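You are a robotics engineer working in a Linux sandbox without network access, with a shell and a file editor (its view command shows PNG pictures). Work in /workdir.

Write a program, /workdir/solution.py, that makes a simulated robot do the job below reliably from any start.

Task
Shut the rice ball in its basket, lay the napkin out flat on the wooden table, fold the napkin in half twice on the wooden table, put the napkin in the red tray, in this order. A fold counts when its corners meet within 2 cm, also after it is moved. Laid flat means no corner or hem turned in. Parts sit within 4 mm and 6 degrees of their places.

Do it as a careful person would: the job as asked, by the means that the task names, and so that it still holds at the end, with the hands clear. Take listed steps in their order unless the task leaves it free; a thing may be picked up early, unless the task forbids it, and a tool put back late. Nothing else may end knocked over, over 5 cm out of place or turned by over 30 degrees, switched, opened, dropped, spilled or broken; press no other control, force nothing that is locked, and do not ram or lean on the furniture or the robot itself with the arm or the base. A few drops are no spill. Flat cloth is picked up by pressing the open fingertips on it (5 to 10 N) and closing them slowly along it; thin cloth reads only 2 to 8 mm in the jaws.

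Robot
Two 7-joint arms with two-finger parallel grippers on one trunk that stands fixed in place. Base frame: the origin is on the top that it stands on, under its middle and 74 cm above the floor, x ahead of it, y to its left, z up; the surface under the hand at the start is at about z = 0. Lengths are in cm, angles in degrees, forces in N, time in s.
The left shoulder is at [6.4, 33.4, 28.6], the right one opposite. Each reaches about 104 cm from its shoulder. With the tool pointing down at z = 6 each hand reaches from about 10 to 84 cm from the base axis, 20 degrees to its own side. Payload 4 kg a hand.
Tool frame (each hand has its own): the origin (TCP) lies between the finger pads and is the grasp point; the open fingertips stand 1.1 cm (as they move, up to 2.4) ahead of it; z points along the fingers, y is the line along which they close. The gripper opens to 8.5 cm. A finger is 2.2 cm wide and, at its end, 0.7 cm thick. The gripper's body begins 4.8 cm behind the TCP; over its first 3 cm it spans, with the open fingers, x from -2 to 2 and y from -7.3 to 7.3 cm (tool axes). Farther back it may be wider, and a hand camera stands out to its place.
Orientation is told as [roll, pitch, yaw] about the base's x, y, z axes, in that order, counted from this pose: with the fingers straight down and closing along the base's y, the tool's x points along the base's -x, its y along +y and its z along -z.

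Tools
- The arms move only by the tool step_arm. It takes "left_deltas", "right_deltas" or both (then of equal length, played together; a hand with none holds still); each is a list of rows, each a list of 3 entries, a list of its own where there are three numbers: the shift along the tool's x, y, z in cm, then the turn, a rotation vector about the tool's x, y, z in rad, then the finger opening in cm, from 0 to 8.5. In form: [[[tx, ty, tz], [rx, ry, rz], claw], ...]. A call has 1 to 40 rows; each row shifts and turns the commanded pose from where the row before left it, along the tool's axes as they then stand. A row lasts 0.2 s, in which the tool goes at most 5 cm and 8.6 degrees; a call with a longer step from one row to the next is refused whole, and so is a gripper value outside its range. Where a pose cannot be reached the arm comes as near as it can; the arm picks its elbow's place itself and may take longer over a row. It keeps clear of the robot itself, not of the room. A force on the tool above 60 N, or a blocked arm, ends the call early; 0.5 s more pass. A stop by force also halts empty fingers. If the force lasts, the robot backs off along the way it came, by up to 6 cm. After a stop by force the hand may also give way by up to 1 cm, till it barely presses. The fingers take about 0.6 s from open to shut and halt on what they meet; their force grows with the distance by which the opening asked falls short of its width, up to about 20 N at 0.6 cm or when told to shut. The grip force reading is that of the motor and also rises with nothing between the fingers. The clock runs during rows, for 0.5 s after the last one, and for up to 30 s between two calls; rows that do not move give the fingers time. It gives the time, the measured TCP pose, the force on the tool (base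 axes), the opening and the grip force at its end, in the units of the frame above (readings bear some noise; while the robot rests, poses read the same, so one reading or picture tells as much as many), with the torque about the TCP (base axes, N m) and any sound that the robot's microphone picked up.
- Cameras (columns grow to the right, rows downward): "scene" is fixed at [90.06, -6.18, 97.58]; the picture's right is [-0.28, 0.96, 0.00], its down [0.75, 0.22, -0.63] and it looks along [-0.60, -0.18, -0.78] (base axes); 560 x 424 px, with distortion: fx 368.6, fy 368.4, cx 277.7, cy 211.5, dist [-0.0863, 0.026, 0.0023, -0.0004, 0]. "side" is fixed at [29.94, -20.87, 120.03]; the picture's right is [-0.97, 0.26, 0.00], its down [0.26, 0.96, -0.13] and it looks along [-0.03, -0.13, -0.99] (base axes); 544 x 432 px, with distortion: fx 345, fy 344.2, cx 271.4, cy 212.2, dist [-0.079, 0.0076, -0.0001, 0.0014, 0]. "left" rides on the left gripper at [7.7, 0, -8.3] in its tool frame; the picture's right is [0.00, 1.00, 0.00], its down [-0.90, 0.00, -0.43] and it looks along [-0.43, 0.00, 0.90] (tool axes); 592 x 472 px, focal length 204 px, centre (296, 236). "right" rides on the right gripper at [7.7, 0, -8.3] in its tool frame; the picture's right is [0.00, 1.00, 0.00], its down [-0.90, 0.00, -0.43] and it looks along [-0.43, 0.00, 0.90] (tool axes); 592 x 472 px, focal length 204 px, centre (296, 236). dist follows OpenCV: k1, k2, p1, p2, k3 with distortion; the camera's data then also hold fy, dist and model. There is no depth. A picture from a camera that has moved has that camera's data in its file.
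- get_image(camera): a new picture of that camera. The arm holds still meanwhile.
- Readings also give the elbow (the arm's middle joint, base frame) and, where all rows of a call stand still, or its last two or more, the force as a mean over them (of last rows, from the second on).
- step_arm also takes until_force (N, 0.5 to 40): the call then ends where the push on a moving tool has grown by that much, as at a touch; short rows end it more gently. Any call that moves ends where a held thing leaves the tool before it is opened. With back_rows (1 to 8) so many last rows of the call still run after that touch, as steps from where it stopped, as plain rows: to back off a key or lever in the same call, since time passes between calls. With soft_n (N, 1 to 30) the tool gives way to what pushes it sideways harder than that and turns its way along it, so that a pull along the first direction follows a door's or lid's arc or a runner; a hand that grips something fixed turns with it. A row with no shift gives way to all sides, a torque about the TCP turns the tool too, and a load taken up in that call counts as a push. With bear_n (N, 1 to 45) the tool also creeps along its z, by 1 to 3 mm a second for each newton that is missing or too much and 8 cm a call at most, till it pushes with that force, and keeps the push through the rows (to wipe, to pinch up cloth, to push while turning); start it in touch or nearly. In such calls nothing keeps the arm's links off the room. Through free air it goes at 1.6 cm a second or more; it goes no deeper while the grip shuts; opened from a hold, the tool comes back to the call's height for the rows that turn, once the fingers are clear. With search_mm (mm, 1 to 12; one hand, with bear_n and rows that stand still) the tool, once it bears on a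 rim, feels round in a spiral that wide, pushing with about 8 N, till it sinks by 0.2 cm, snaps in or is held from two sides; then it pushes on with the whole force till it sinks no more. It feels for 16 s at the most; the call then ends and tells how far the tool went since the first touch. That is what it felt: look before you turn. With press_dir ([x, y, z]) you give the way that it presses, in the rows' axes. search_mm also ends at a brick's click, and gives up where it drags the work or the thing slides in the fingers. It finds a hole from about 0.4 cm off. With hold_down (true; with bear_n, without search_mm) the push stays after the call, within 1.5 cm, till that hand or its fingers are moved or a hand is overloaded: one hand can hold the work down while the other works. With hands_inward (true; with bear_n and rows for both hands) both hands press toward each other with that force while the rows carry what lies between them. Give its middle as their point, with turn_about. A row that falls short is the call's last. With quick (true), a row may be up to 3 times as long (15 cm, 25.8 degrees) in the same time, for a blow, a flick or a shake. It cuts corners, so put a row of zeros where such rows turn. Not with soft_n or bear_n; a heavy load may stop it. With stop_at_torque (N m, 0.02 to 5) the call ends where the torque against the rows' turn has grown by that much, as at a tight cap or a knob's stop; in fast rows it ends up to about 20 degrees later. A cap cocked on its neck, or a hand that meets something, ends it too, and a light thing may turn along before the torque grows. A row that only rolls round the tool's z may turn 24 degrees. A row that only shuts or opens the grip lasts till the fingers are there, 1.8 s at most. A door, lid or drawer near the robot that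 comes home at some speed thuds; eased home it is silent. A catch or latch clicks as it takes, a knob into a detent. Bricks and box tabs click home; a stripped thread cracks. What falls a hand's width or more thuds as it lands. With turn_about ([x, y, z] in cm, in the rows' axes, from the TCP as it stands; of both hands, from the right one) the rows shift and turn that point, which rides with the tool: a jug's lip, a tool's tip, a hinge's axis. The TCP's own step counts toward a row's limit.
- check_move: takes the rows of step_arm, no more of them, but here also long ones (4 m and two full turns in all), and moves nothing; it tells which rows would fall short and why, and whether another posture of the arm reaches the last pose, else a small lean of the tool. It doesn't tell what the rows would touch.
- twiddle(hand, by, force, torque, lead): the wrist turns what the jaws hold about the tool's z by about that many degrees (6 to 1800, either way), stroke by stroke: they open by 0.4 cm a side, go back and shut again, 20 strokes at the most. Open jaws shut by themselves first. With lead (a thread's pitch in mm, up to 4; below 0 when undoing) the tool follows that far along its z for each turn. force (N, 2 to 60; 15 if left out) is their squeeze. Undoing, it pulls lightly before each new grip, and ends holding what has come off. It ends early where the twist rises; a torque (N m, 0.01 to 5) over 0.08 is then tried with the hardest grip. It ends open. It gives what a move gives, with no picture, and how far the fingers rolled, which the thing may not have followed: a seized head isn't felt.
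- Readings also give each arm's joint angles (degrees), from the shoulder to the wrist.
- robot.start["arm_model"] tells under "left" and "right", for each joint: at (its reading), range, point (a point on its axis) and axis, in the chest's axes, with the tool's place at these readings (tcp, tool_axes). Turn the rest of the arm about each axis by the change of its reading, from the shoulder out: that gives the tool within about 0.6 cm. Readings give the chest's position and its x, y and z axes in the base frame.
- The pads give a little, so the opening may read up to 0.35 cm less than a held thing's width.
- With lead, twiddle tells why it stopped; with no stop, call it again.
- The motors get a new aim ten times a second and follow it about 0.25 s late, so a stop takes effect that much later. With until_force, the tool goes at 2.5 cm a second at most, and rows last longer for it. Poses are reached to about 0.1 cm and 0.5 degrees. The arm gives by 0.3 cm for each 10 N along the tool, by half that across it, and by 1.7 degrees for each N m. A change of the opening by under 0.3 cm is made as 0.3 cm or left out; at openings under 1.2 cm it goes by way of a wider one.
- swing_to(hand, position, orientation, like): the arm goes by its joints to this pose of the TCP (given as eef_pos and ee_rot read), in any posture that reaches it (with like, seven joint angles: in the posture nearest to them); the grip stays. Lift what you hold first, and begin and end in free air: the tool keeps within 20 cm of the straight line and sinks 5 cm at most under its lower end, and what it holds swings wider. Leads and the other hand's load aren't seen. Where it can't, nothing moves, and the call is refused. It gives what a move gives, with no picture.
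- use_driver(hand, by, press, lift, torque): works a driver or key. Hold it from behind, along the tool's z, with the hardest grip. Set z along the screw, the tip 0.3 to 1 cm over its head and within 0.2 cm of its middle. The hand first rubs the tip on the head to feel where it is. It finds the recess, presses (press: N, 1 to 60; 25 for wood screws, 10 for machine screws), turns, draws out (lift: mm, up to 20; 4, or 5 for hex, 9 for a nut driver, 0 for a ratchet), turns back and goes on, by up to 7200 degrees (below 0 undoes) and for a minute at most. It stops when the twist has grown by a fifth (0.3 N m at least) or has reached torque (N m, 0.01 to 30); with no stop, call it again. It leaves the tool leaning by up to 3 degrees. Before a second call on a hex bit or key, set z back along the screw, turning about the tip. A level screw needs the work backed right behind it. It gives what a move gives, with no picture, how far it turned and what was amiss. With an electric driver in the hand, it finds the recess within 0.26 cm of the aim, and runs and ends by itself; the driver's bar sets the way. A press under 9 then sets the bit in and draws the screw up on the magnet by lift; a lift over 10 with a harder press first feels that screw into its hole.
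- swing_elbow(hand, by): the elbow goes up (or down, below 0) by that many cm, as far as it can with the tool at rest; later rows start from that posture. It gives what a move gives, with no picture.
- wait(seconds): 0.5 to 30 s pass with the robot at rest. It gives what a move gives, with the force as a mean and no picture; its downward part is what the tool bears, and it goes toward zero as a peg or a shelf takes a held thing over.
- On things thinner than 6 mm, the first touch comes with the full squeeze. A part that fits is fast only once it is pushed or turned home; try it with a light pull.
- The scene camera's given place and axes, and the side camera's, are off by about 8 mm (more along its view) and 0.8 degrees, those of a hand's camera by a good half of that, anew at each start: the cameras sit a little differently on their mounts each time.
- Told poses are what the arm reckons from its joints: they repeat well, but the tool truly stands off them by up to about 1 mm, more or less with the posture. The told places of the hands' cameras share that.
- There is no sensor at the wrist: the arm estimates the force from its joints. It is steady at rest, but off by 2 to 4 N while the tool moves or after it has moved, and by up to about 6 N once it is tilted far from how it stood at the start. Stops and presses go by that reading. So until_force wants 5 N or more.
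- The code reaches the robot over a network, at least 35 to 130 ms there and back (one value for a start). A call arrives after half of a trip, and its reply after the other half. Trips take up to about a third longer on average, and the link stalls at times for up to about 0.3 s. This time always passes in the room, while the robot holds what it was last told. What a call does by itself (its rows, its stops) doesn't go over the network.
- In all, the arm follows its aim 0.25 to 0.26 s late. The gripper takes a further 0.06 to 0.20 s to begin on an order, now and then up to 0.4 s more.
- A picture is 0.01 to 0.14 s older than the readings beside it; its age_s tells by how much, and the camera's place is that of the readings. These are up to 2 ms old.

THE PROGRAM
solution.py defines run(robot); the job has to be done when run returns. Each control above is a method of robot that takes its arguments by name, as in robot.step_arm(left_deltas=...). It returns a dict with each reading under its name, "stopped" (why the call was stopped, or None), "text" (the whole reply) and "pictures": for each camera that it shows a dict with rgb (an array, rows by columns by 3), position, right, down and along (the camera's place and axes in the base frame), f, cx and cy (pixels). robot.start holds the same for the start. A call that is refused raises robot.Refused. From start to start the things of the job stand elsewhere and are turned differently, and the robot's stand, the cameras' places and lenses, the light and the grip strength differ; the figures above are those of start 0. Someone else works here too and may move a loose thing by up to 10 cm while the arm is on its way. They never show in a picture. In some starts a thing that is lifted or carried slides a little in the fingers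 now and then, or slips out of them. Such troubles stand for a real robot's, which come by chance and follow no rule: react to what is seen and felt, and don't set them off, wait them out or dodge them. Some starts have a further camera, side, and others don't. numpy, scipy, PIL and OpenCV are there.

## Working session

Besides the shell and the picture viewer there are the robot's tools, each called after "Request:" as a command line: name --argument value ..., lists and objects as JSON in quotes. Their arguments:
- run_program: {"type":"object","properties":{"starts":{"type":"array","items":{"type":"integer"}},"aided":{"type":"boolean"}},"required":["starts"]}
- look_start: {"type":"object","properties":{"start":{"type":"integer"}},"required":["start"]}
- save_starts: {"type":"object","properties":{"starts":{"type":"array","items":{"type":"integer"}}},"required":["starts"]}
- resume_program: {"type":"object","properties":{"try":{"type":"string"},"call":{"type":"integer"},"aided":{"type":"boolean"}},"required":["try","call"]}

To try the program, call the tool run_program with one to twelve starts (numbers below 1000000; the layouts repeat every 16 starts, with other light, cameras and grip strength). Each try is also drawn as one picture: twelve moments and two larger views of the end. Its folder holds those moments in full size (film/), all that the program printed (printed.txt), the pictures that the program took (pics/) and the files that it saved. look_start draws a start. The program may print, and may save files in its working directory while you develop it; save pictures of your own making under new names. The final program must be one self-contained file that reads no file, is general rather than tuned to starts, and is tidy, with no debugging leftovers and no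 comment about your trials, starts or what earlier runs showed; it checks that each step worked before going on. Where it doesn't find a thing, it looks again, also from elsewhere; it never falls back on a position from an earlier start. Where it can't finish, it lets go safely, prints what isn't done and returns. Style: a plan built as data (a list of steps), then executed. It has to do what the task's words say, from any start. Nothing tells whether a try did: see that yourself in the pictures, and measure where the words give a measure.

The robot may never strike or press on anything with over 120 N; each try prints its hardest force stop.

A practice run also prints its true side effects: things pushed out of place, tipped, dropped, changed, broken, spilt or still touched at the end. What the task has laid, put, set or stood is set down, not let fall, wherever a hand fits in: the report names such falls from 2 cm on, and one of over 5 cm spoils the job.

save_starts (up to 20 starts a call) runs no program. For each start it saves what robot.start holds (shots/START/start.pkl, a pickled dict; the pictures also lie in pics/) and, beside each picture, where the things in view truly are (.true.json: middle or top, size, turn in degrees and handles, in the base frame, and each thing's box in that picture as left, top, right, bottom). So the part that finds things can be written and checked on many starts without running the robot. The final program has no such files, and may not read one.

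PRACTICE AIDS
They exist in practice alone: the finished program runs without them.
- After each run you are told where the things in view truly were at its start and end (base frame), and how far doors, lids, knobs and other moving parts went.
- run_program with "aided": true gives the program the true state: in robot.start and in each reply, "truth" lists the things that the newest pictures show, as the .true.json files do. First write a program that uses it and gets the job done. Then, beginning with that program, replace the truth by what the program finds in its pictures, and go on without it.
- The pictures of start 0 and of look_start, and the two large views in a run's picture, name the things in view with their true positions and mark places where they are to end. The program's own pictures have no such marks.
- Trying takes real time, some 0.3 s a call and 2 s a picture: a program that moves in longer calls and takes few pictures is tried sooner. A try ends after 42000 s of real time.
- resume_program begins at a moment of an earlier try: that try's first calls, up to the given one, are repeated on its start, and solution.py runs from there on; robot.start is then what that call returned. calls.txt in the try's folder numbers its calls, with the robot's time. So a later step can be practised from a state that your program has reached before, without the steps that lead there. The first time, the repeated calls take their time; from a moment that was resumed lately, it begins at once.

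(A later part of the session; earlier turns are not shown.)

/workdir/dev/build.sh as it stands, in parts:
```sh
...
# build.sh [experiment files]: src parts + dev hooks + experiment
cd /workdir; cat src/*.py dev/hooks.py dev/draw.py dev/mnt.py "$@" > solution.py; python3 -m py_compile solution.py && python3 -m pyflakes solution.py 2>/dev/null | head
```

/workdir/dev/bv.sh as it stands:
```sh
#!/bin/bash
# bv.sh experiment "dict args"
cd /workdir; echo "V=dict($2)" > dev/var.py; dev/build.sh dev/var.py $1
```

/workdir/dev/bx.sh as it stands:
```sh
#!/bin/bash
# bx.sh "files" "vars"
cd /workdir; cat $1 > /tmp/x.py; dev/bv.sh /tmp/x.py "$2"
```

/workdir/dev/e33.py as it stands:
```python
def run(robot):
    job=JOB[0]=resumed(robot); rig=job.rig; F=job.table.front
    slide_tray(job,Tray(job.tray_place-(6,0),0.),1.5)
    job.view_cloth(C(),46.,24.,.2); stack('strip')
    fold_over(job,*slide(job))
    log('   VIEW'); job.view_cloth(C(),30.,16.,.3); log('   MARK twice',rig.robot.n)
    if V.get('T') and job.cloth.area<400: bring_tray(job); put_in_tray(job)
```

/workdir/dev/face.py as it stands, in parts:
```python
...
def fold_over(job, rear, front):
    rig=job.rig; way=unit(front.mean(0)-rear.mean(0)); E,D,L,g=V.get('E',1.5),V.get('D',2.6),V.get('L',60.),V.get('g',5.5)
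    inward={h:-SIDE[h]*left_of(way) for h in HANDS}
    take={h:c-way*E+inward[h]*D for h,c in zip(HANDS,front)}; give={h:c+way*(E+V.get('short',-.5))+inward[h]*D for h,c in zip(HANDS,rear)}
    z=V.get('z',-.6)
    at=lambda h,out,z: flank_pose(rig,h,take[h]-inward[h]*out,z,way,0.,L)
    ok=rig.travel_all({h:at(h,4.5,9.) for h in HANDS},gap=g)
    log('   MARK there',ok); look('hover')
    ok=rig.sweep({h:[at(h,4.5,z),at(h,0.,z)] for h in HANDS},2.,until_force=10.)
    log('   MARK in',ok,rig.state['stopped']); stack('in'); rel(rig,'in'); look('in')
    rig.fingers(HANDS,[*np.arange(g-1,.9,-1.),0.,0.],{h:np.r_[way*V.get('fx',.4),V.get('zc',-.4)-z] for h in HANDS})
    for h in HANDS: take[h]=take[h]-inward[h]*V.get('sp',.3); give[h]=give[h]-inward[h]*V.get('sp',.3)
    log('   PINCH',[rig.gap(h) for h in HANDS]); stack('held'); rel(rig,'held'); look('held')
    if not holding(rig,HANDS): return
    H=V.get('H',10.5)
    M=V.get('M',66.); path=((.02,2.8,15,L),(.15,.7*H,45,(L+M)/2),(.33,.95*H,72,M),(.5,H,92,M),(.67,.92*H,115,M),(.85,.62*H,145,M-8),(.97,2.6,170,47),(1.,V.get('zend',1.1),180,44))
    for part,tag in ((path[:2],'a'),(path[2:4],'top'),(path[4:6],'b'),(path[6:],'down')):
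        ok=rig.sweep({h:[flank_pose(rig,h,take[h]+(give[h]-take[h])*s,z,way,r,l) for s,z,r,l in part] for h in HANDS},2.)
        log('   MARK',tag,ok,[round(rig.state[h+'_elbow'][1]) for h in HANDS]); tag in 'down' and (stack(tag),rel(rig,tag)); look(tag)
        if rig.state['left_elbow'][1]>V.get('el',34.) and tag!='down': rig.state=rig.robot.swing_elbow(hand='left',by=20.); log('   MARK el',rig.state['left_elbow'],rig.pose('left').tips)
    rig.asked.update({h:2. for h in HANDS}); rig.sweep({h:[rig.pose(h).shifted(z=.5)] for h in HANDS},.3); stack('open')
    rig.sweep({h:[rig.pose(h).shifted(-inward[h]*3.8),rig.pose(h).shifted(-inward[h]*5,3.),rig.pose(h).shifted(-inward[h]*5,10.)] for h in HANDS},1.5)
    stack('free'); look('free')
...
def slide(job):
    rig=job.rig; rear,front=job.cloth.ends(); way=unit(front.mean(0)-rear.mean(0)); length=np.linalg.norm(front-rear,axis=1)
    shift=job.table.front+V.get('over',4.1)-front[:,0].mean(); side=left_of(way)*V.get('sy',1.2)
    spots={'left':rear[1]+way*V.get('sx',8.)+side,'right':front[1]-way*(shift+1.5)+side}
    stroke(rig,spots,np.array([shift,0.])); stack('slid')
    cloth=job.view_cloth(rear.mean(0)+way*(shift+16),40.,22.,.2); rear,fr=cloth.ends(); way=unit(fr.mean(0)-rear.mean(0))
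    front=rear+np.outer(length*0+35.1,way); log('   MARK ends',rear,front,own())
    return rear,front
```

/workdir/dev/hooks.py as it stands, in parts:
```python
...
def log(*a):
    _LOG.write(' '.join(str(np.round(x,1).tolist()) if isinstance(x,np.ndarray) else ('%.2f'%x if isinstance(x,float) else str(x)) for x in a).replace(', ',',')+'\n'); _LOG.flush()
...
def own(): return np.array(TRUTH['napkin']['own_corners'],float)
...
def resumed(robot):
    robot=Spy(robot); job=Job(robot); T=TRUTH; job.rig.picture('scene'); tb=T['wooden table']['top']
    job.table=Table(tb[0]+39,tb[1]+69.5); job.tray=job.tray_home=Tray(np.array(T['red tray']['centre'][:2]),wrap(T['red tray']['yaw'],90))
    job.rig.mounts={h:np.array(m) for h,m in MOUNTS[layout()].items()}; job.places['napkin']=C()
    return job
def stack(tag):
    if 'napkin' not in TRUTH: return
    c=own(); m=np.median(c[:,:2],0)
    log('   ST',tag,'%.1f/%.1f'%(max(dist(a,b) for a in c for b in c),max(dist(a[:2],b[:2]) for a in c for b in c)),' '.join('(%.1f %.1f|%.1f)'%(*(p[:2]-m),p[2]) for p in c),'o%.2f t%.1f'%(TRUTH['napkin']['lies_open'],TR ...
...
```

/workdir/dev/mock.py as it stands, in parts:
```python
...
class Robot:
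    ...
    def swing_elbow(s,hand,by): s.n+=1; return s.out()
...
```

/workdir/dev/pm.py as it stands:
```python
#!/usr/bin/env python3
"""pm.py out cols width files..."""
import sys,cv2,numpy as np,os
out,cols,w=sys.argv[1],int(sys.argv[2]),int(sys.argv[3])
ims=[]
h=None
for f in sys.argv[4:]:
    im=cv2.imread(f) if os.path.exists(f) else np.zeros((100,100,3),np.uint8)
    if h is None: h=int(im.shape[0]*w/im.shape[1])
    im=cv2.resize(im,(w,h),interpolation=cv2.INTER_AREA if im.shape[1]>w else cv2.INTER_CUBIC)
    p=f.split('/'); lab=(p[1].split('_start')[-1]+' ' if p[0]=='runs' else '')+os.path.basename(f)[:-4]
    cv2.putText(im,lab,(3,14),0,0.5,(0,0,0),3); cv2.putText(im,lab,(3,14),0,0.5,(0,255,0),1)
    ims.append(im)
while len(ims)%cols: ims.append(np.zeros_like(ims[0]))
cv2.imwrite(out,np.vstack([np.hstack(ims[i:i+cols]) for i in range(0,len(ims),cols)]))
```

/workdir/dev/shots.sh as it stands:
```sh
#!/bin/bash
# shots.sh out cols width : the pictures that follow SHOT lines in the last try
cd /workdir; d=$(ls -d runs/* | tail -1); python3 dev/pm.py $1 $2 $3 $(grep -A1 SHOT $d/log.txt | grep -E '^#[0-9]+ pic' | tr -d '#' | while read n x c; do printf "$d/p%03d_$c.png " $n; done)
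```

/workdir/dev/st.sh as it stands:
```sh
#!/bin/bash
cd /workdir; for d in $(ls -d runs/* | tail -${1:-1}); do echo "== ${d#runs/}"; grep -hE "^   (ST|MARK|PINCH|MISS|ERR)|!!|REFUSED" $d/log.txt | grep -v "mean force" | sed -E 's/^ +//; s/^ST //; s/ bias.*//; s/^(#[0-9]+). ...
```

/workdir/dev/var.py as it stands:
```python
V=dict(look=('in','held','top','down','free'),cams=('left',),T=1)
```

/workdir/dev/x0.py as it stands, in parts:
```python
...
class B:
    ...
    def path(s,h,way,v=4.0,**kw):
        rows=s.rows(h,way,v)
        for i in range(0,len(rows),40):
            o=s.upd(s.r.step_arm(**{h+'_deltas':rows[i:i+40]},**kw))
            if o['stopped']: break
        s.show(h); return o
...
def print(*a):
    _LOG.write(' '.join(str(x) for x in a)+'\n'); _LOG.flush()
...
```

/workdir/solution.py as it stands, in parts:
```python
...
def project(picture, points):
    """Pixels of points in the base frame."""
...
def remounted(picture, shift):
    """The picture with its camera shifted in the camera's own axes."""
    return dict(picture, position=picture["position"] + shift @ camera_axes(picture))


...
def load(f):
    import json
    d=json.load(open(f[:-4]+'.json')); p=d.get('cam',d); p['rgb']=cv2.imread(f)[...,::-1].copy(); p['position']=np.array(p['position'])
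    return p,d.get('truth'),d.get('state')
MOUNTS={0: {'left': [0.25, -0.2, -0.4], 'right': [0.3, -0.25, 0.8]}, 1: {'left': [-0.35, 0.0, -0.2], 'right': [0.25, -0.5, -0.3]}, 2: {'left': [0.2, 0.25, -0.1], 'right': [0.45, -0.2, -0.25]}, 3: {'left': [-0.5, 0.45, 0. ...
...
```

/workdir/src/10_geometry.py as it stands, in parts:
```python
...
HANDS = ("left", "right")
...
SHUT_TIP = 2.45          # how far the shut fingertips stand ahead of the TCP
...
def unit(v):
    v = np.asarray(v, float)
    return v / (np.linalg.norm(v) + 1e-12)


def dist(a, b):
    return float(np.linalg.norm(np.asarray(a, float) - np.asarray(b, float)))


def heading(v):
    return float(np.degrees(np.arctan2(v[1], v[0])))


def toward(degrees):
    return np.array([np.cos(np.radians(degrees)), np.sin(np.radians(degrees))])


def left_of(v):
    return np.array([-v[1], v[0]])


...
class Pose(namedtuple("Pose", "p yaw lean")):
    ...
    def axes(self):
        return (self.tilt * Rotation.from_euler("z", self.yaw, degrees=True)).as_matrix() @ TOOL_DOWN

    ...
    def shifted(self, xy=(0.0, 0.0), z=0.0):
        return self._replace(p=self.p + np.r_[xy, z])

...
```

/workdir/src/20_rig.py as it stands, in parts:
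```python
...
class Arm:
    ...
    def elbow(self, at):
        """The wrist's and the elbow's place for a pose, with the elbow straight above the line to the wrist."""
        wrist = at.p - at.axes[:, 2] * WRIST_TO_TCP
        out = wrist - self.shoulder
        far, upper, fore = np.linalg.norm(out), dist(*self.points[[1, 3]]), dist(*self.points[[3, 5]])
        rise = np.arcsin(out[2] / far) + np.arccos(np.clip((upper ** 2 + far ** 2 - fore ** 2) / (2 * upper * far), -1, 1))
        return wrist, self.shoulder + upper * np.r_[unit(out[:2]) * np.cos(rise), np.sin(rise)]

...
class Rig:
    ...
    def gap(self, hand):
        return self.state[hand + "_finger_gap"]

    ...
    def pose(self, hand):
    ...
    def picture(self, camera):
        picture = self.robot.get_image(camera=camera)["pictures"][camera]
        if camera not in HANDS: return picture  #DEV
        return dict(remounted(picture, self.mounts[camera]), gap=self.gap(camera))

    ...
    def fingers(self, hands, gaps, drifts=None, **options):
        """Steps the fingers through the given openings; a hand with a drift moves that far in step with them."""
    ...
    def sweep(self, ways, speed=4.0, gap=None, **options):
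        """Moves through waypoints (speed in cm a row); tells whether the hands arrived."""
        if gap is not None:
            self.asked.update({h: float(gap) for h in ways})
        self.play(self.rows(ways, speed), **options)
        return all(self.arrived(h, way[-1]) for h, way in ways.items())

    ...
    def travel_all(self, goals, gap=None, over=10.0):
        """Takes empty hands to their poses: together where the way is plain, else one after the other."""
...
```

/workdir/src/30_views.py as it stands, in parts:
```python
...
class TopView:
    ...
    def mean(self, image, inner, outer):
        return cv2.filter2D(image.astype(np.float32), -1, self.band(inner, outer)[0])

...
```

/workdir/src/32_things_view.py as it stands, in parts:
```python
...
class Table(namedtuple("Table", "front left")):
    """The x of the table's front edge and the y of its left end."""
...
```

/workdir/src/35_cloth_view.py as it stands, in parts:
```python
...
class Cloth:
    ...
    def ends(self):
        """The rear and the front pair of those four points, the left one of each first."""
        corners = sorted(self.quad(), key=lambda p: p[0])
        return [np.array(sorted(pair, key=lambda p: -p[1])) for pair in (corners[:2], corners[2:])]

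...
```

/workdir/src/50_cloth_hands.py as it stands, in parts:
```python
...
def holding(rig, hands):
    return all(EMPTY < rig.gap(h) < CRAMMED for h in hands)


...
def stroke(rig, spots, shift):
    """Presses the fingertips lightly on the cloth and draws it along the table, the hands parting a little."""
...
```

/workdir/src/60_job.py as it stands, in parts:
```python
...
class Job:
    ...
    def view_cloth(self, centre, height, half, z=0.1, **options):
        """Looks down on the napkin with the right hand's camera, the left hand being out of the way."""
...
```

View /workdir/v/a.png

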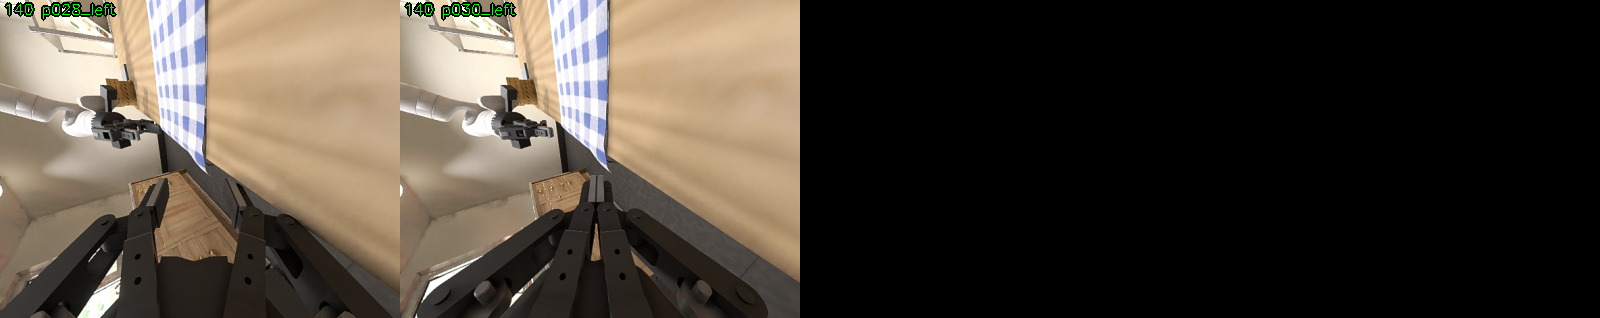

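```bash
cd /workdir && cat > /tmp/m.py <<'E'
import json,sys,cv2,numpy as np
exec(open('/workdir/solution.py').read())
j=json.load(open('/workdir/runs/063_start140/p028_left.json')); p={k:(np.array(v) if isinstance(v,list) else v) for k,v in j['cam'].items()}
im=cv2.imread('/workdir/runs/063_start140/p028_left.png'); p['rgb']=im[...,::-1]
print(j['truth']['wooden table'])
p=remounted(p,np.array(MOUNTS[12]['left']))
S=3; big=cv2.resize(im,None,fx=S,fy=S,interpolation=cv2.INTER_CUBIC)
for x,c in ((55.5,(0,0,255)),(56.5,(0,255,0))):
    q=project(p,[[x,y,0] for y in np.arange(-40,14,1.)])
    for a in q: cv2.circle(big,tuple(((a+.5)*S).astype(int)),2,c,-1)
cv2.imwrite('/workdir/v/a.png',big[450:1200,600:1600])
E
cd /tmp && python3 /tmp/m.py
```

```text
{'name': 'wooden table', 'top': [16.5, -22.5, 0.0], 'size': [139.0, 78.0], 'yaw': -90.0}
```

View /workdir/v/a.png

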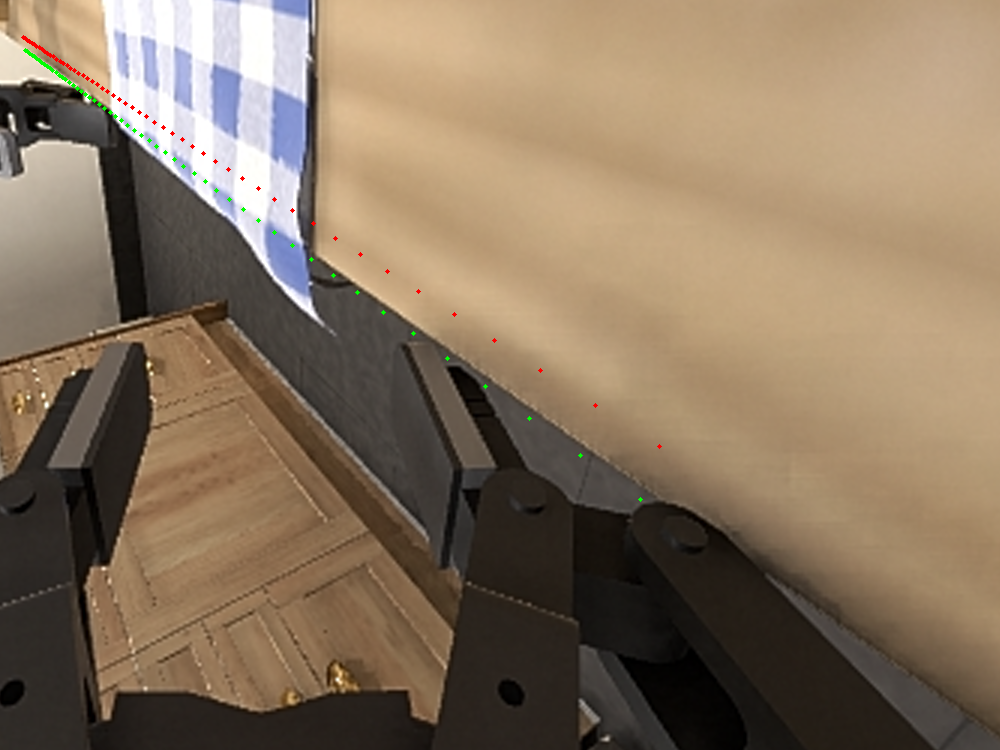

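```bash
cd /workdir
for s in 128 129 130 131 133 134 135 140; do echo -n "$s: "; grep -h "ST strip" runs/058_start$s/log.txt | head -1; done; sed -n 1,45p src/32_things_view.py; cat dev/draw.py dev/crop.py dev/seq.py
```

```text
128:    ST strip 35.6/35.6 (-17.8 0.0|0.7) (17.8 -0.1|0.2) (17.4 0.0|0.2) (-17.4 0.2|0.7) o0.49 t1.3
129:    ST strip 35.5/35.5 (17.8 -0.1|0.5) (17.4 -0.0|0.5) (-17.4 0.0|1.6) (-17.7 0.2|0.1) o0.51 t1.6
130:    ST strip 35.4/35.4 (-17.2 -0.5|0.1) (-17.9 0.4|0.1) (17.2 0.1|0.1) (17.5 -0.1|0.1) o0.50 t1.2
131:    ST strip 35.2/35.2 (-17.3 0.4|1.5) (17.8 0.1|1.1) (17.3 -0.3|0.7) (-17.4 -0.1|0.9) o0.51 t1.5
133:    ST strip 35.6/35.6 (-17.6 -0.0|1.1) (17.6 -0.3|1.2) (17.7 0.1|0.4) (-17.9 0.1|0.1) o0.50 t1.2
134:    ST strip 35.9/35.9 (-18.0 -0.4|0.1) (17.7 0.0|0.1) (17.9 0.2|0.3) (-17.7 0.0|0.4) o0.51 t1.3
135:    ST strip 35.7/35.7 (-17.5 -0.1|0.1) (-17.4 0.3|0.1) (18.2 0.0|0.2) (17.4 0.0|0.1) o0.51 t1.1
140:    ST strip 36.1/36.1 (-17.3 -0.4|1.1) (17.9 0.0|0.5) (17.3 -0.1|0.1) (-18.2 0.0|0.1) o0.50 t1.1


# ---------------------------------------------------------------- seeing the table and what stands on it

BALL_RADIUS, BALL_MIDDLE = 2.65, 2.2
BASKET_RIM, BASKET_FLOOR = 8.0, 3.4
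LID_RADIUS, LID_TOP, KNOB_RADIUS, KNOB_TOP = 4.7, 3.8, 1.1, 6.0
LID_SEAT = 4.6           # height of the lid's lower edge when it sits on the basket
BOARD = 1.0              # thickness of the board that things may stand on
TRAY, TRAY_RIM, TRAY_FLOOR = 25.0, 2.0, 0.4
TABLE_LENGTH = 139.0


class Tray(namedtuple("Tray", "middle turn")):
    """Where the tray stands and how it is turned."""

    def covers(self, places, margin=0.0):
        sides = np.array([toward(self.turn), toward(self.turn + 90.0)])
        return abs((places - self.middle) @ sides.T).max(-1) < TRAY / 2 + margin

    def rim_pose(self, z):
        """The pose that has the middle of its right-hand rim between the jaws."""
        return pose(self.middle - toward(self.turn + 90.0) * (TRAY / 2 - 0.2), z, self.turn + 180.0)


class Table(namedtuple("Table", "front left")):
    """The x of the table's front edge and the y of its left end."""

    @property
    def right(self):
        return self.left - TABLE_LENGTH

    def holds(self, places, margin=0.0):
        x, y = places[..., 0], places[..., 1]
        return (x < self.front + margin) & (y < self.left + margin) & (y > self.right - margin)

    def wood(self, picture):
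        """Warmth, redness and light of the bare top in a picture."""
        view = TopView(picture, picture["position"], 30.0, 0.0, 0.5)
        top = view.seen & self.holds(view.grid) & (view.warmth > 0.2) & (view.redness < 0.5)
        if not top.any():
            raise Failed("the table is not in view")
        return [np.median(layer[top]) for layer in (view.warmth, view.redness, view.light)]


def draw(cl,extra=(),marks=()):
    t=cl.view; im=t.rgb[...,::-1].copy()
    cv2.drawContours(im,cv2.findContours(cl.mask.astype(np.uint8),cv2.RETR_EXTERNAL,cv2.CHAIN_APPROX_NONE)[0],-1,(0,255,0),1)
    I=lambda p:tuple(int(x) for x in t.pixels(p).round())
    for c in cl.corners:
        col=(255,0,255) if c.match>0.7 else (0,200,255)
        for d in (c.u,c.v): cv2.line(im,I(c.tip),I(c.tip+d*5),col,1)
        if c.match>0.45: cv2.putText(im,'%.2f'%c.match,I(c.tip+[-.5,0]),0,.55,(0,0,0),1)
    for i,c in enumerate(extra): cv2.circle(im,I(c),3,(0,0,255),-1); cv2.putText(im,str(i),I(np.array(c[:2])+[1.8,.3]),0,.6,(0,0,255),2)
    for c in marks: cv2.drawMarker(im,I(c),(0,160,0),0,12,2)
    return im
def load(f):
    import json
    d=json.load(open(f[:-4]+'.json')); p=d.get('cam',d); p['rgb']=cv2.imread(f)[...,::-1].copy(); p['position']=np.array(p['position'])
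    return p,d.get('truth'),d.get('state')
"""crop.py out cols tile  run:start:pic[:half[:dx:dy | cN]] ... : top views with the outline"""
exec(open('/workdir/dev/off.py').read())
out,cols,w=sys.argv[1],int(sys.argv[2]),int(sys.argv[3]); tiles=[]
for a in sys.argv[4:]:
    a=a.split(':'); d='runs/%s_start%s'%(a[0],a[1])
    for l,pic,cal in events(d):
        if pic and int(pic[0].split('/p')[-1][:3])==int(a[2]): break
    p,T,st=picture_of(pic,cal); half=float(a[3]) if len(a)>3 else 22.; oc=np.array(T['napkin']['own_corners'])
    c=oc[int(a[4][1:])][:2] if len(a)>4 else np.array(T['napkin']['centre'][:2])
    if half<12: im=TopView(p,c,half,.2,half*2/w).rgb[...,::-1].copy(); [cv2.circle(im,tuple(int(x) for x in ((o[:2]-c+half)/half/2*w)[::-1]),3,(0,0,255),-1) for o in oc]
    else: im=draw(cloth_of(p,T,half,centre=c,tray=False,least=12.),oc)
    im=cv2.resize(im,(w,w),interpolation=cv2.INTER_AREA); cv2.putText(im,':'.join(a[1:3]),(3,14),0,.5,(0,0,0),3); cv2.putText(im,':'.join(a[1:3]),(3,14),0,.5,(0,255,0),1); tiles.append(im)
while len(tiles)%cols: tiles.append(0*tiles[0])
cv2.imwrite(out,np.vstack([np.hstack(tiles[i:i+cols]) for i in range(0,len(tiles),cols)]))
"""seq.py out cols [run dir]: scene pictures (cropped) and the overhead views of a try, in order"""
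import sys,glob,re,cv2,numpy as np
d=sys.argv[3] if len(sys.argv)>3 else sorted(glob.glob('/workdir/runs/*'))[-1]; L=open(d+'/log.txt').read().split('\n'); T=[]; view=False
for l in L[2:]:
    if l.startswith('   VIEW'): view=True
    m=re.match(r'#(\d+) pic (\w+)',l)
    if m and int(m[1])>1:
        im=cv2.imread('%s/p%03d_%s.png'%(d,int(m[1]),m[2]))
        if m[2]=='scene': T.append(cv2.resize(im[120:380,190:450],(340,340),interpolation=cv2.INTER_CUBIC))
        elif view: T.append(cv2.resize(im[10:270,166:426],(340,340),interpolation=cv2.INTER_CUBIC)); view=False
c=int(sys.argv[2])
while len(T)%c: T.append(0*T[0])
cv2.imwrite(sys.argv[1],np.vstack([np.hstack(T[i:i+c]) for i in range(0,len(T),c)]))
```

```bash
cd /workdir && python3 - <<'E'
s=open('dev/face.py').read()
s=s.replace("""    take={h:c-way*E+inward[h]*D for h,c in zip(HANDS,front)}; give={h:c+way*(E+V.get('short',-.5))+inward[h]*D for h,c in zip(HANDS,rear)}
""","""    E={h:(c[0]-job.table.front-V.get('clear',1.8))/way[0] for h,c in zip(HANDS,front)}; log('   MARK E',E)
    take={h:c-way*E[h]+inward[h]*D for h,c in zip(HANDS,front)}; give={h:c+way*(E[h]+V.get('short',-.5))+inward[h]*D for h,c in zip(HANDS,rear)}
""").replace("V.get('over',4.1)","V.get('over',3.4)").replace("35.1","35.3")
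open('dev/face.py','w').write(s)
s=open('dev/hooks.py').read()
s=s.replace("Table(tb[0]+39,","Table(tb[0]+39.85,")
open('dev/hooks.py','w').write(s)
s=open('dev/e33.py').read()
s=s.replace("job.tray_place-(6,0)","job.tray_place-(7,0)")
open('dev/e33.py','w').write(s)
E
dev/bx.sh "dev/face.py dev/e33.py" "look=('in','held','top','down','free'),cams=('left',),T=1"
```

```text
(no output)
```

Request:
resume_program --try "058_start135" --call 206 --aided true

```text
start 135: the program ran to its end; ended at 453 s after 31 calls; force stops 0; side effects: rice tray was pushed out of place; picture: runs/064_start135/film.png
truly, at the start (base frame, cm): rice basket middle [46.9, -50.3, 4.0], turned -159.0 degrees; sticky rice ball middle [43.5, -64.8, 3.2], turned -84.0 degrees; woven lid middle [37.5, -82.7, 3.6], turned 156.0 degrees; napkin middle [11.8, -75.6, 1.5], its own corners [[15.7, -74.7, 0.1], [19.6, -83.1, 0.9], [7.6, -87.1, 0.1], [5.1, -62.4, 0.1]], 31% lying open; wooden table top [16.5, -22.5, 0.0], turned -90.0 degrees; rice tray top [33.0, 5.8, 0.4], turned 71.0 degrees; red tray middle [33.0, 5.8, 1.0], turned 71.0 degrees; rice board middle [44.2, -73.2, 0.5], turned 76.0 degrees
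truly, at the end (base frame, cm): rice basket middle [47.0, -50.3, 4.0], turned -159.0 degrees; sticky rice ball middle [46.8, -50.2, 5.6], turned -89.0 degrees; woven lid middle [47.0, -50.3, 7.6], turned 156.0 degrees; napkin middle [41.9, -4.4, 0.0], its own corners [[24.3, 3.5, 0.1], [24.4, 3.9, 0.1], [57.8, 4.2, -2.7], [58.0, 4.3, -1.8]], 48% lying open; wooden table top [16.5, -22.5, 0.0], turned -90.0 degrees; rice tray top [32.9, 27.6, 0.4], turned 90.0 degrees; red tray middle [32.9, 27.6, 1.0], turned 90.0 degrees
```

```bash
cd /workdir; dev/st.sh; dev/shots.sh v/a.png 4 400
```

```text
== 064_start135
strip 35.7/35.7 (-17.5 -0.1|0.1) (-17.4 0.3|0.1) (18.2 0.0|0.2) (17.4 0.0|0.1) o0.51 t1.1
slid 33.8/33.7 (-16.8 -0.5|0.1) (-16.7 -0.1|0.1) (16.7 0.2|-2.7) (16.9 0.2|-1.8) o0.48 t0.7
MARK ends [[24.5,3.6],[24.2,-13.8]] [[59.8,5.1],[59.4,-12.4]] [[24.3,3.5,0.1],[24.4,3.9,0.1],[57.8,4.2,-2.7],[58.0,4.3,-1.8]]
MARK E {'left': np.float64(1.6700977434162154),'right': np.float64(1.2710753999214048)}
MARK there True
#26 stopped in row 7 (left hand): the force on the tool changed by as much as was asked; the commanded pose now lies on the row's 
MARK in False stopped in row 7 (left hand): the force on the tool changed by as much as was asked; the commanded pose now lies on 
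in 33.8/33.7 (-16.8 -0.5|0.1) (-16.7 -0.1|0.1) (16.7 0.2|-2.7) (16.9 0.2|-1.8) o0.48 t0.7
MARK rel in l c2 [0.6,1.4,3.9] l c3 [0.4,0.7,3.3]
PINCH [0.0,0.0]
held 33.8/33.7 (-16.8 -0.5|0.1) (-16.7 -0.1|0.1) (16.7 0.2|-2.7) (16.9 0.2|-1.8) o0.48 t0.7
MARK rel held l c2 [1.0,1.6,4.0] l c3 [0.7,0.9,3.5]
MARK twice 31
```

```bash
cd /workdir && grep -E "^#(2[2-9])" runs/064_start135/log.txt | cut -c1-330; python3 dev/pm.py v/a.png 1 1100 runs/064_start135/p027_left.png
```

```text
#22 t=432.6 swing R [58.3,-16.5,10.2] [60,0,2] g2.04/0 F[0,-2,-1] el[41,-40,51] j7=-127 
#23 t=433.9 step_ R [58.3,-16.4,10.2] [60,0,2] g5.51/0 F[0,-3,-1] el[41,-40,51] j7=-127 
#24 t=440.5 swing L [58.0,9.0,10.2] [-60,0,3] g2.00/0 F[-2,-3,0] el[40,35,53] j7=-124 
#25 t=442.0 step_ L [58.0,9.0,10.2] [-60,0,2] g5.48/0 F[-2,-3,0] el[40,35,52] j7=-125 
#26 t=446.4 step_ L [58.2,9.0,1.7] [-60,0,2] g5.48/0 F[-1,-2,0] el[44,36,46] j7=-117 R [58.3,-16.4,1.5] [60,0,2] g5.51/0 F[-1,-2,-1] el[44,-41,44] j7=-121 !! stopped in row 7 (left hand): the force on the tool changed by as much as was asked; the commanded pose now lies on the row's line,as far along as the tool got
#27 pic left
#28 t=448.8 step_ L [58.6,9.0,1.9] [-60,0,2] g0.00/31 F[-1,-3,1] el[44,36,46] j7=-118 R [58.7,-16.4,1.7] [60,0,2] g0.00/30 F[-1,-2,-1] el[44,-41,44] j7=-121 
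#29 pic left
```

View /workdir/v/a.png

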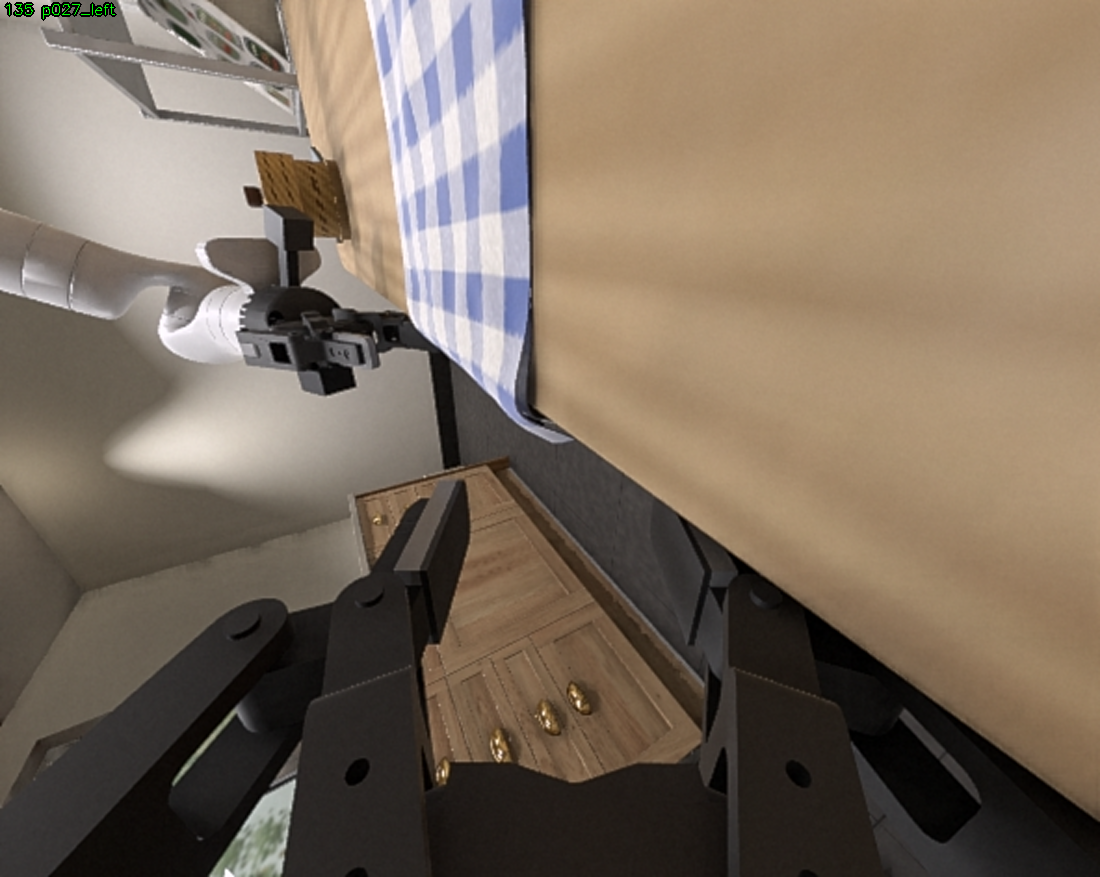

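```bash
cd /workdir
cat > dev/face.py <<'E'
SIDE={'left':1,'right':-1}
def flank_pose(rig, hand, xy, height, way, roll, slant):
    """Fingers slanting in from the hand's side of a strip that runs along way, rolled by that much about themselves."""
    for back in np.arange(V.get('back',12.)*np.cos(np.radians(roll)), 40, 2):
        turned = heading(way) - SIDE[hand] * back
        at = pose(xy, height, turned - SIDE[hand] * roll, toward(turned - SIDE[hand] * 90.0) * slant)
        at = at._replace(p=at.p - at.axes[:, 2] * SHUT_TIP)
        if dist(rig.arms[hand].elbow(at)[0], rig.arms[hand].shoulder) > 26.0:
            break
    return at
def rel(rig,tag):
    c=own(); out=[]
    for h in HANDS:
        at=rig.pose(h)
        for i in range(4):
            if dist(c[i],at.tips)<7: out.append('%s c%d %s'%(h[0],i,np.round((c[i]-at.tips)@at.axes,1).tolist()))
    log('   MARK rel',tag,*out)
def fold_over(job, rear, front):
    rig=job.rig; way=unit(front.mean(0)-rear.mean(0)); D,L,g=V.get('D',2.6),V.get('L',60.),V.get('g',4.5); pull=V.get('pull',9.)
    inward={h:-SIDE[h]*left_of(way) for h in HANDS}
    E={h:(c[0]-job.table.front-V.get('clear',1.5))/way[0] for h,c in zip(HANDS,front)}; log('   MARK E',np.array(list(E.values())))
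    take={h:c-way*E[h]+inward[h]*D for h,c in zip(HANDS,front)}; give={h:c+way*(pull+E[h]+V.get('short',-.3))+inward[h]*D for h,c in zip(HANDS,rear)}
    z=V.get('z',-.8)
    at=lambda h,out,z,fw=0.: flank_pose(rig,h,take[h]-inward[h]*out+way*fw,z,way,0.,L)
    ok=rig.travel_all({h:at(h,4.,9.,1.) for h in HANDS},gap=g)
    log('   MARK there',ok); look('hover')
    ok=rig.sweep({h:[at(h,4.,z,1.),at(h,3.,z),at(h,.8,z)] for h in HANDS},2.,until_force=10.)
    log('   MARK in',ok,rig.state['stopped']); stack('in'); rel(rig,'in'); look('in')
    rig.fingers(HANDS,[*np.arange(g-1,.9,-.8),0.,0.],{h:np.r_[way*V.get('fx',.2)+inward[h]*V.get('fy',0.),V.get('zc',-.6)-z] for h in HANDS})
    for h in HANDS: take[h]=take[h]-inward[h]*V.get('sp',.6); give[h]=give[h]-inward[h]*V.get('sp',.6)
    log('   PINCH',[rig.gap(h) for h in HANDS]); stack('held'); rel(rig,'held'); look('held')
    if not holding(rig,HANDS): return
    rig.sweep({h:[at(h,0,.3,1.5),at(h,0,.3,pull)] for h in HANDS},1.5); log('   MARK pulled',own(),rear+way*pull); rel(rig,'pulled'); look('pulled')
    for h in HANDS: take[h]=take[h]+way*pull
    H=V.get('H',10.5)
    M=V.get('M',66.); path=((.04,2.8,15,L),(.17,.7*H,45,(L+M)/2),(.33,.95*H,72,M),(.5,H,92,M),(.67,.92*H,115,M),(.85,.62*H,145,M-8),(.97,2.6,170,47),(1.,V.get('zend',1.1),180,44))
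    for part,tag in ((path[:2],'a'),(path[2:4],'top'),(path[4:6],'b'),(path[6:],'down')):
        ok=rig.sweep({h:[flank_pose(rig,h,take[h]+(give[h]-take[h])*s,z,way,r,l) for s,z,r,l in part] for h in HANDS},2.)
        log('   MARK',tag,ok,[round(rig.state[h+'_elbow'][1]) for h in HANDS]); tag=='down' and (stack(tag),rel(rig,tag)); look(tag)
        if rig.state['left_elbow'][1]>V.get('el',34.) and tag!='down': rig.state=rig.robot.swing_elbow(hand='left',by=20.); log('   MARK el',rig.state['left_elbow'],rig.pose('left').tips)
    rig.asked.update({h:2. for h in HANDS}); rig.sweep({h:[rig.pose(h).shifted(z=.5)] for h in HANDS},.3); stack('open')
    rig.sweep({h:[rig.pose(h).shifted(-inward[h]*3.8),rig.pose(h).shifted(-inward[h]*5,3.),rig.pose(h).shifted(-inward[h]*5,10.)] for h in HANDS},1.5)
    stack('free'); look('free')
def look(tag):
    if tag in V.get('look',()): log('   SHOT',tag); [JOB[0].rig.picture(c) for c in V.get('cams',('left','scene'))]
JOB=[None]
def slide(job):
    rig=job.rig; rear,front=job.cloth.ends(); way=unit(front.mean(0)-rear.mean(0)); length=np.linalg.norm(front-rear,axis=1); log('   MARK len',length,rear,front,own())
    shift=job.table.front+V.get('over',2.6)-front[:,0].mean(); side=left_of(way)*V.get('sy',1.2)
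    spots={'left':rear[1]+way*V.get('sx',8.)+side,'right':front[1]-way*(shift+2.5)+side}
    stroke(rig,spots,np.array([shift,0.])); stack('slid')
    cloth=job.view_cloth(rear.mean(0)+way*(shift+16),40.,22.,.2); rear,fr=cloth.ends(); way=unit(fr.mean(0)-rear.mean(0))
    front=rear+np.outer(length,way); log('   MARK ends',rear,front,own())
    return rear,front
E
dev/bx.sh "dev/face.py dev/e33.py" "look=('in','held','top','down','free'),cams=('left',),T=1"
```

```text
(no output)
```

Request:
resume_program --try "058_start135" --call 206 --aided true

```text
start 135: the program ran to its end; ended at 558 s after 90 calls; force stops 0; side effects: rice tray was pushed out of place; picture: runs/065_start135/film.png
truly, at the start (base frame, cm): rice basket middle [46.9, -50.3, 4.0], turned -159.0 degrees; sticky rice ball middle [43.5, -64.8, 3.2], turned -84.0 degrees; woven lid middle [37.5, -82.7, 3.6], turned 156.0 degrees; napkin middle [11.8, -75.6, 1.5], its own corners [[15.7, -74.7, 0.1], [19.6, -83.1, 0.9], [7.6, -87.1, 0.1], [5.1, -62.4, 0.1]], 31% lying open; wooden table top [16.5, -22.5, 0.0], turned -90.0 degrees; rice tray top [33.0, 5.8, 0.4], turned 71.0 degrees; red tray middle [33.0, 5.8, 1.0], turned 71.0 degrees; rice board middle [44.2, -73.2, 0.5], turned 76.0 degrees
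truly, at the end (base frame, cm): rice basket middle [47.0, -50.3, 4.0], turned -159.0 degrees; woven lid middle [47.0, -50.3, 7.6], turned 156.0 degrees; napkin middle [40.7, 21.5, 1.0], its own corners [[34.3, 31.4, 0.6], [34.2, 31.8, 0.5], [33.1, 29.6, 1.2], [33.8, 29.7, 1.3]], 25% lying open; wooden table top [16.5, -22.5, 0.0], turned -90.0 degrees; rice tray top [39.5, 22.3, 0.4], turned 90.0 degrees; red tray middle [39.5, 22.3, 1.0], turned 90.0 degrees
```

```bash
cd /workdir; sed -i 's/cut -c1-130/cut -c1-175/' dev/st.sh; dev/st.sh; dev/shots.sh v/a.png 4 400
```

```text
== 065_start135
strip 35.7/35.7 (-17.5 -0.1|0.1) (-17.4 0.3|0.1) (18.2 0.0|0.2) (17.4 0.0|0.1) o0.51 t1.1
MARK len [34.9,35.2] [[18.9,3.9],[18.3,-13.9]] [[53.7,3.4],[53.5,-13.9]] [[18.5,3.7,0.1],[18.6,4.1,0.1],[54.2,3.8,0.2],[53.4,3.8,0.1]]
slid 35.3/35.3 (-17.4 -0.5|0.1) (-17.2 -0.1|0.1) (17.9 0.0|-1.0) (17.2 0.1|-0.7) o0.50 t0.7
MARK ends [[23.8,3.6],[23.3,-13.9]] [[58.7,3.9],[58.5,-13.6]] [[23.5,3.5,0.1],[23.6,3.9,0.1],[58.8,4.0,-1.0],[58.1,4.1,-0.7]]
MARK E [0.9,0.6]
MARK there True
MARK in True None
in 35.3/35.3 (-17.4 -0.5|0.1) (-17.2 -0.1|0.1) (17.9 0.0|-1.0) (17.2 0.1|-0.7) o0.50 t0.7
MARK rel in l c2 [-0.6,1.2,-1.7] l c3 [0.1,0.9,-1.9]
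PINCH [0.22,0.15]
held 33.4/33.4 (-16.7 0.0|0.1) (-16.5 0.5|0.1) (16.7 -0.6|0.3) (16.5 -0.1|0.6) o0.47 t1.6
MARK rel held l c2 [-0.5,0.0,-1.7] l c3 [-0.2,-0.0,-2.2]
MARK pulled [[32.4,5.9,0.1],[32.6,6.5,0.1],[67.6,3.4,1.1],[67.3,3.9,1.4]] [[32.8,3.7],[32.3,-13.9]]
MARK rel pulled l c2 [-0.5,-0.0,-1.8] l c3 [-0.1,-0.0,-2.3]
MARK a True [36,-41]
#32 left hand out of reach,approached as far as the arm can: row 1
MARK el [44.4,35.5,45.7] [61.1,2.0,7.3]
MARK top True [42,-49]
#35 left hand out of reach,approached as far as the arm can: row 1
MARK el [39.69,35.61,53.7] [50.2,1.8,10.5]
MARK b True [28,-67]
MARK down True [19,-60]
down 4.4/3.7 (-0.1 1.2|0.1) (0.1 1.8|0.1) (-0.1 -2.0|2.4) (0.7 -1.2|2.9) o0.26 t2.9
MARK rel down l c0 [-0.4,-3.8,-2.3] l c1 [-0.2,-4.2,-2.6] l c2 [-0.8,0.0,-1.7] l c3 [0.1,-0.0,-2.5]
open 4.1/3.4 (-0.1 1.4|0.1) (0.1 1.8|0.1) (-0.5 -1.5|2.4) (0.4 -1.3|2.8) o0.27 t2.8
free 2.9/2.8 (0.0 1.0|0.1) (0.2 1.3|0.1) (-0.6 -1.4|0.7) (0.0 -1.0|1.0) o0.27 t1.7
MARK twice 45
MARK corner right [0.1,0.1]
PINCH [0.33]
MARK corner left [0.3,-0.3]
PINCH [0.41]
pinched 2.6/2.6 (0.4 0.9|0.1) (0.6 1.1|0.1) (-1.0 -0.9|0.6) (-0.5 -0.8|0.6) o0.18 t5.5
lifted 3.4/3.4 (0.5 0.8|0.1) (1.0 1.2|0.1) (-1.8 -0.8|0.2) (-0.5 -0.8|0.7) o0.14 t10.0
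hung 4.4/4.4 (1.8 0.2|10.2) (1.8 1.1|9.2) (-2.2 -1.0|9.4) (-1.8 -0.2|10.7) o0.10 t22.9
MARK held [0.41,0.33]
laid 2.1/2.0 (0.3 0.7|0.6) (0.2 1.0|0.5) (-1.0 -0.6|1.0) (-0.2 -0.8|0.9) o0.18 t5.9
#85 right hand out of reach,approached as far as the arm can: row 8 (row 8: the arm would meet the other arm; short by 1.7 cm and 5.0 degrees)
#86 right hand out of reach,approached as far as the arm can: row 1 (row 1: the arm would meet the other arm; short by 0.6 cm and 2.0 degrees)
#87 left hand out of reach,approached as far as the arm can: row 1 (row 1: the arm would meet the other arm; short by 1.2 cm and 2.0 degrees)
#88 right hand out of reach,approached as far as the arm can: row 1 (row 1: the arm would meet the other arm; short by 0.7 cm and 2.0 degrees)
#89 left hand out of reach,approached as far as the arm can: row 1 (row 1: the arm would meet the other arm; short by 1.2 cm and 2.0 degrees)
tray 2.6/2.5 (0.3 0.9|0.6) (0.2 1.3|0.5) (-0.9 -0.9|1.2) (-0.2 -0.8|1.3) o0.25 t3.2
```

View /workdir/v/a.png

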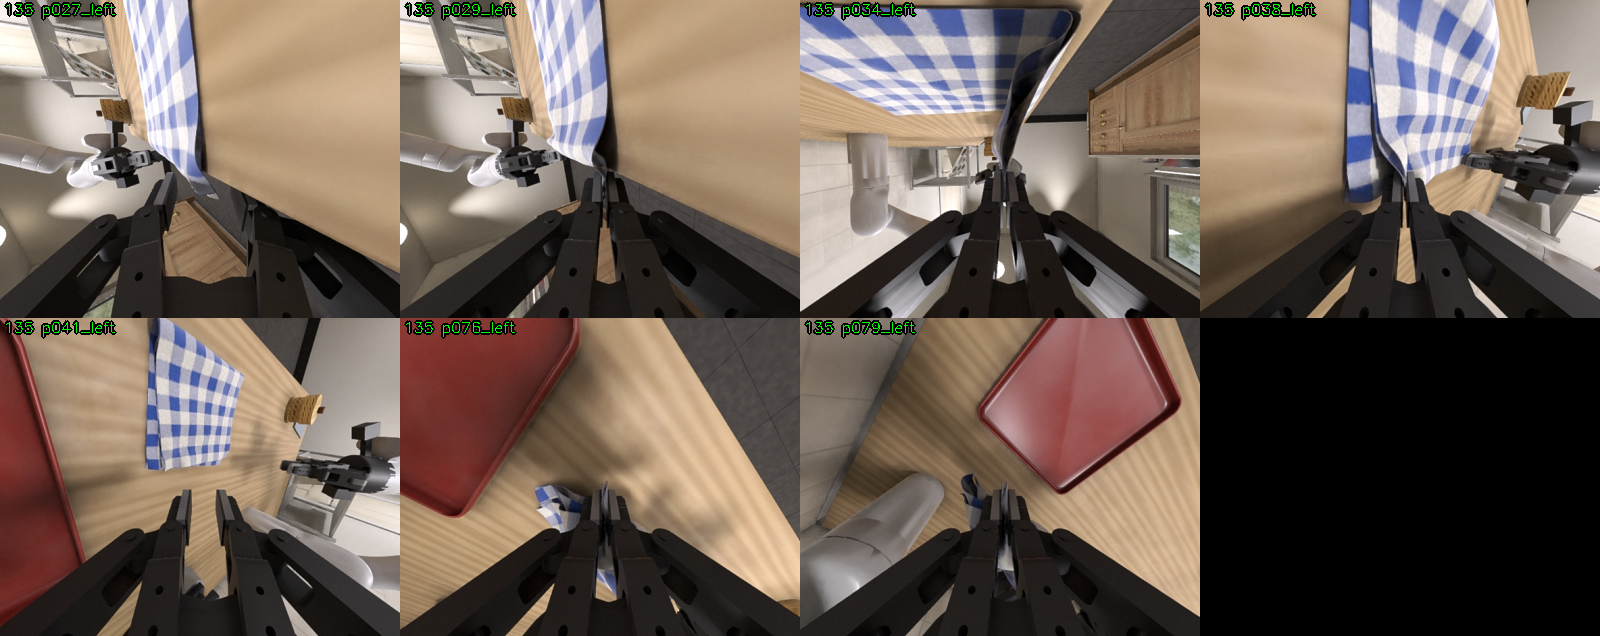

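```bash
cd /workdir && grep -E "^#(2[4-9]|3[0-9]|4[0-1]) .*t=" runs/065_start135/log.txt | cut -c1-200; ls runs/065_start135/*.png | tr '\n' ' ' | sed 's/runs.065_start135.//g'
```

```text
#24 t=440.7 swing L [59.3,7.4,10.2] [-60,0,-12] g2.00/0 F[-1,-3,0] el[43,34,48] j7=-134 
#25 t=442.0 step_ L [59.3,7.4,10.2] [-60,0,-12] g4.48/0 F[-1,-3,0] el[43,34,49] j7=-134 
#26 t=447.9 step_ L [58.2,4.1,0.4] [-60,0,-12] g4.48/0 F[-1,-3,0] el[46,33,42] j7=-127 R [58.3,-13.9,0.4] [60,0,12] g4.51/0 F[-1,-3,1] el[46,-39,41] j7=-125 
#28 t=460.5 step_ L [58.5,4.1,0.7] [-60,0,-11] g0.22/8 F[1,-4,2] el[46,33,42] j7=-127 R [58.5,-13.9,0.6] [60,0,12] g0.15/38 F[-1,-2,0] el[46,-39,42] j7=-125 
#30 t=463.1 step_ L [67.2,4.1,1.4] [-60,0,-11] g0.22/8 F[-2,-3,-1] el[47,32,36] j7=-143 R [67.3,-13.7,1.5] [60,0,13] g0.15/39 F[-1,-2,-2] el[47,-38,35] j7=-141 
#31 t=465.4 step_ L [61.4,4.2,8.5] [-54,-39,-33] g0.22/8 F[-2,-4,0] el[44,36,46] j7=-91 R [61.4,-13.7,8.5] [54,-39,33] g0.15/39 F[0,-1,-2] el[44,-41,45] j7=-90 
#32 t=466.3 swing L [61.4,4.2,8.4] [-54,-39,-33] g0.22/8 F[-1,-4,0] el[44,36,46] j7=-92 !! left hand out of reach,approached as far as the arm can: row 1
#33 t=468.7 step_ L [50.1,4.1,11.5] [5,-66,-94] g0.22/8 F[-2,-4,0] el[40,42,52] j7=-22 R [49.7,-14.0,11.5] [-4,-66,95] g0.15/39 F[0,-2,-2] el[37,-49,52] j7=-27 
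#35 t=470.3 swing L [50.1,4.0,11.5] [5,-66,-94] g0.22/8 F[-2,-4,0] el[40,36,54] j7=-19 !! left hand out of reach,approached as far as the arm can: row 1
#36 t=472.8 step_ L [38.1,3.8,7.7] [53,-29,-149] g0.22/8 F[-1,-4,0] el[38,28,55] j7=64 R [37.4,-13.8,7.8] [-53,-29,150] g0.15/39 F[0,-2,-2] el[28,-67,39] j7=46 
#37 t=475.0 step_ L [33.2,3.4,2.9] [44,0,-173] g0.22/8 F[0,-1,0] el[35,19,56] j7=97 R [32.5,-13.6,2.9] [-44,0,179] g0.15/39 F[0,-2,-1] el[34,-60,44] j7=62 
#39 t=476.9 step_ L [33.3,3.4,3.4] [44,0,-174] g2.04/0 F[-2,-2,0] el[35,19,56] j7=96 R [32.5,-13.6,3.4] [-44,0,179] g1.96/0 F[0,-1,-1] el[34,-60,45] j7=62 
#40 t=480.0 step_ L [33.2,8.4,13.4] [44,0,-174] g2.04/0 F[-3,-2,0] el[24,27,66] j7=73 R [32.6,-18.6,13.4] [-44,0,179] g1.96/0 F[-1,-1,-2] el[22,-50,64] j7=52 
film.png p001_scene.png p004_left.png p012_left.png p014_right.png p021_right.png p027_left.png p029_left.png p034_left.png p038_left.png p041_left.png p045_right.png p048_left.png p058_left.png p061_right.png p069_left.png p076_left.png p079_left.png p080_right.png p081_scene.png p090_right.png v01.png v02.png v03.png v04.png v05.png v06.png 
```

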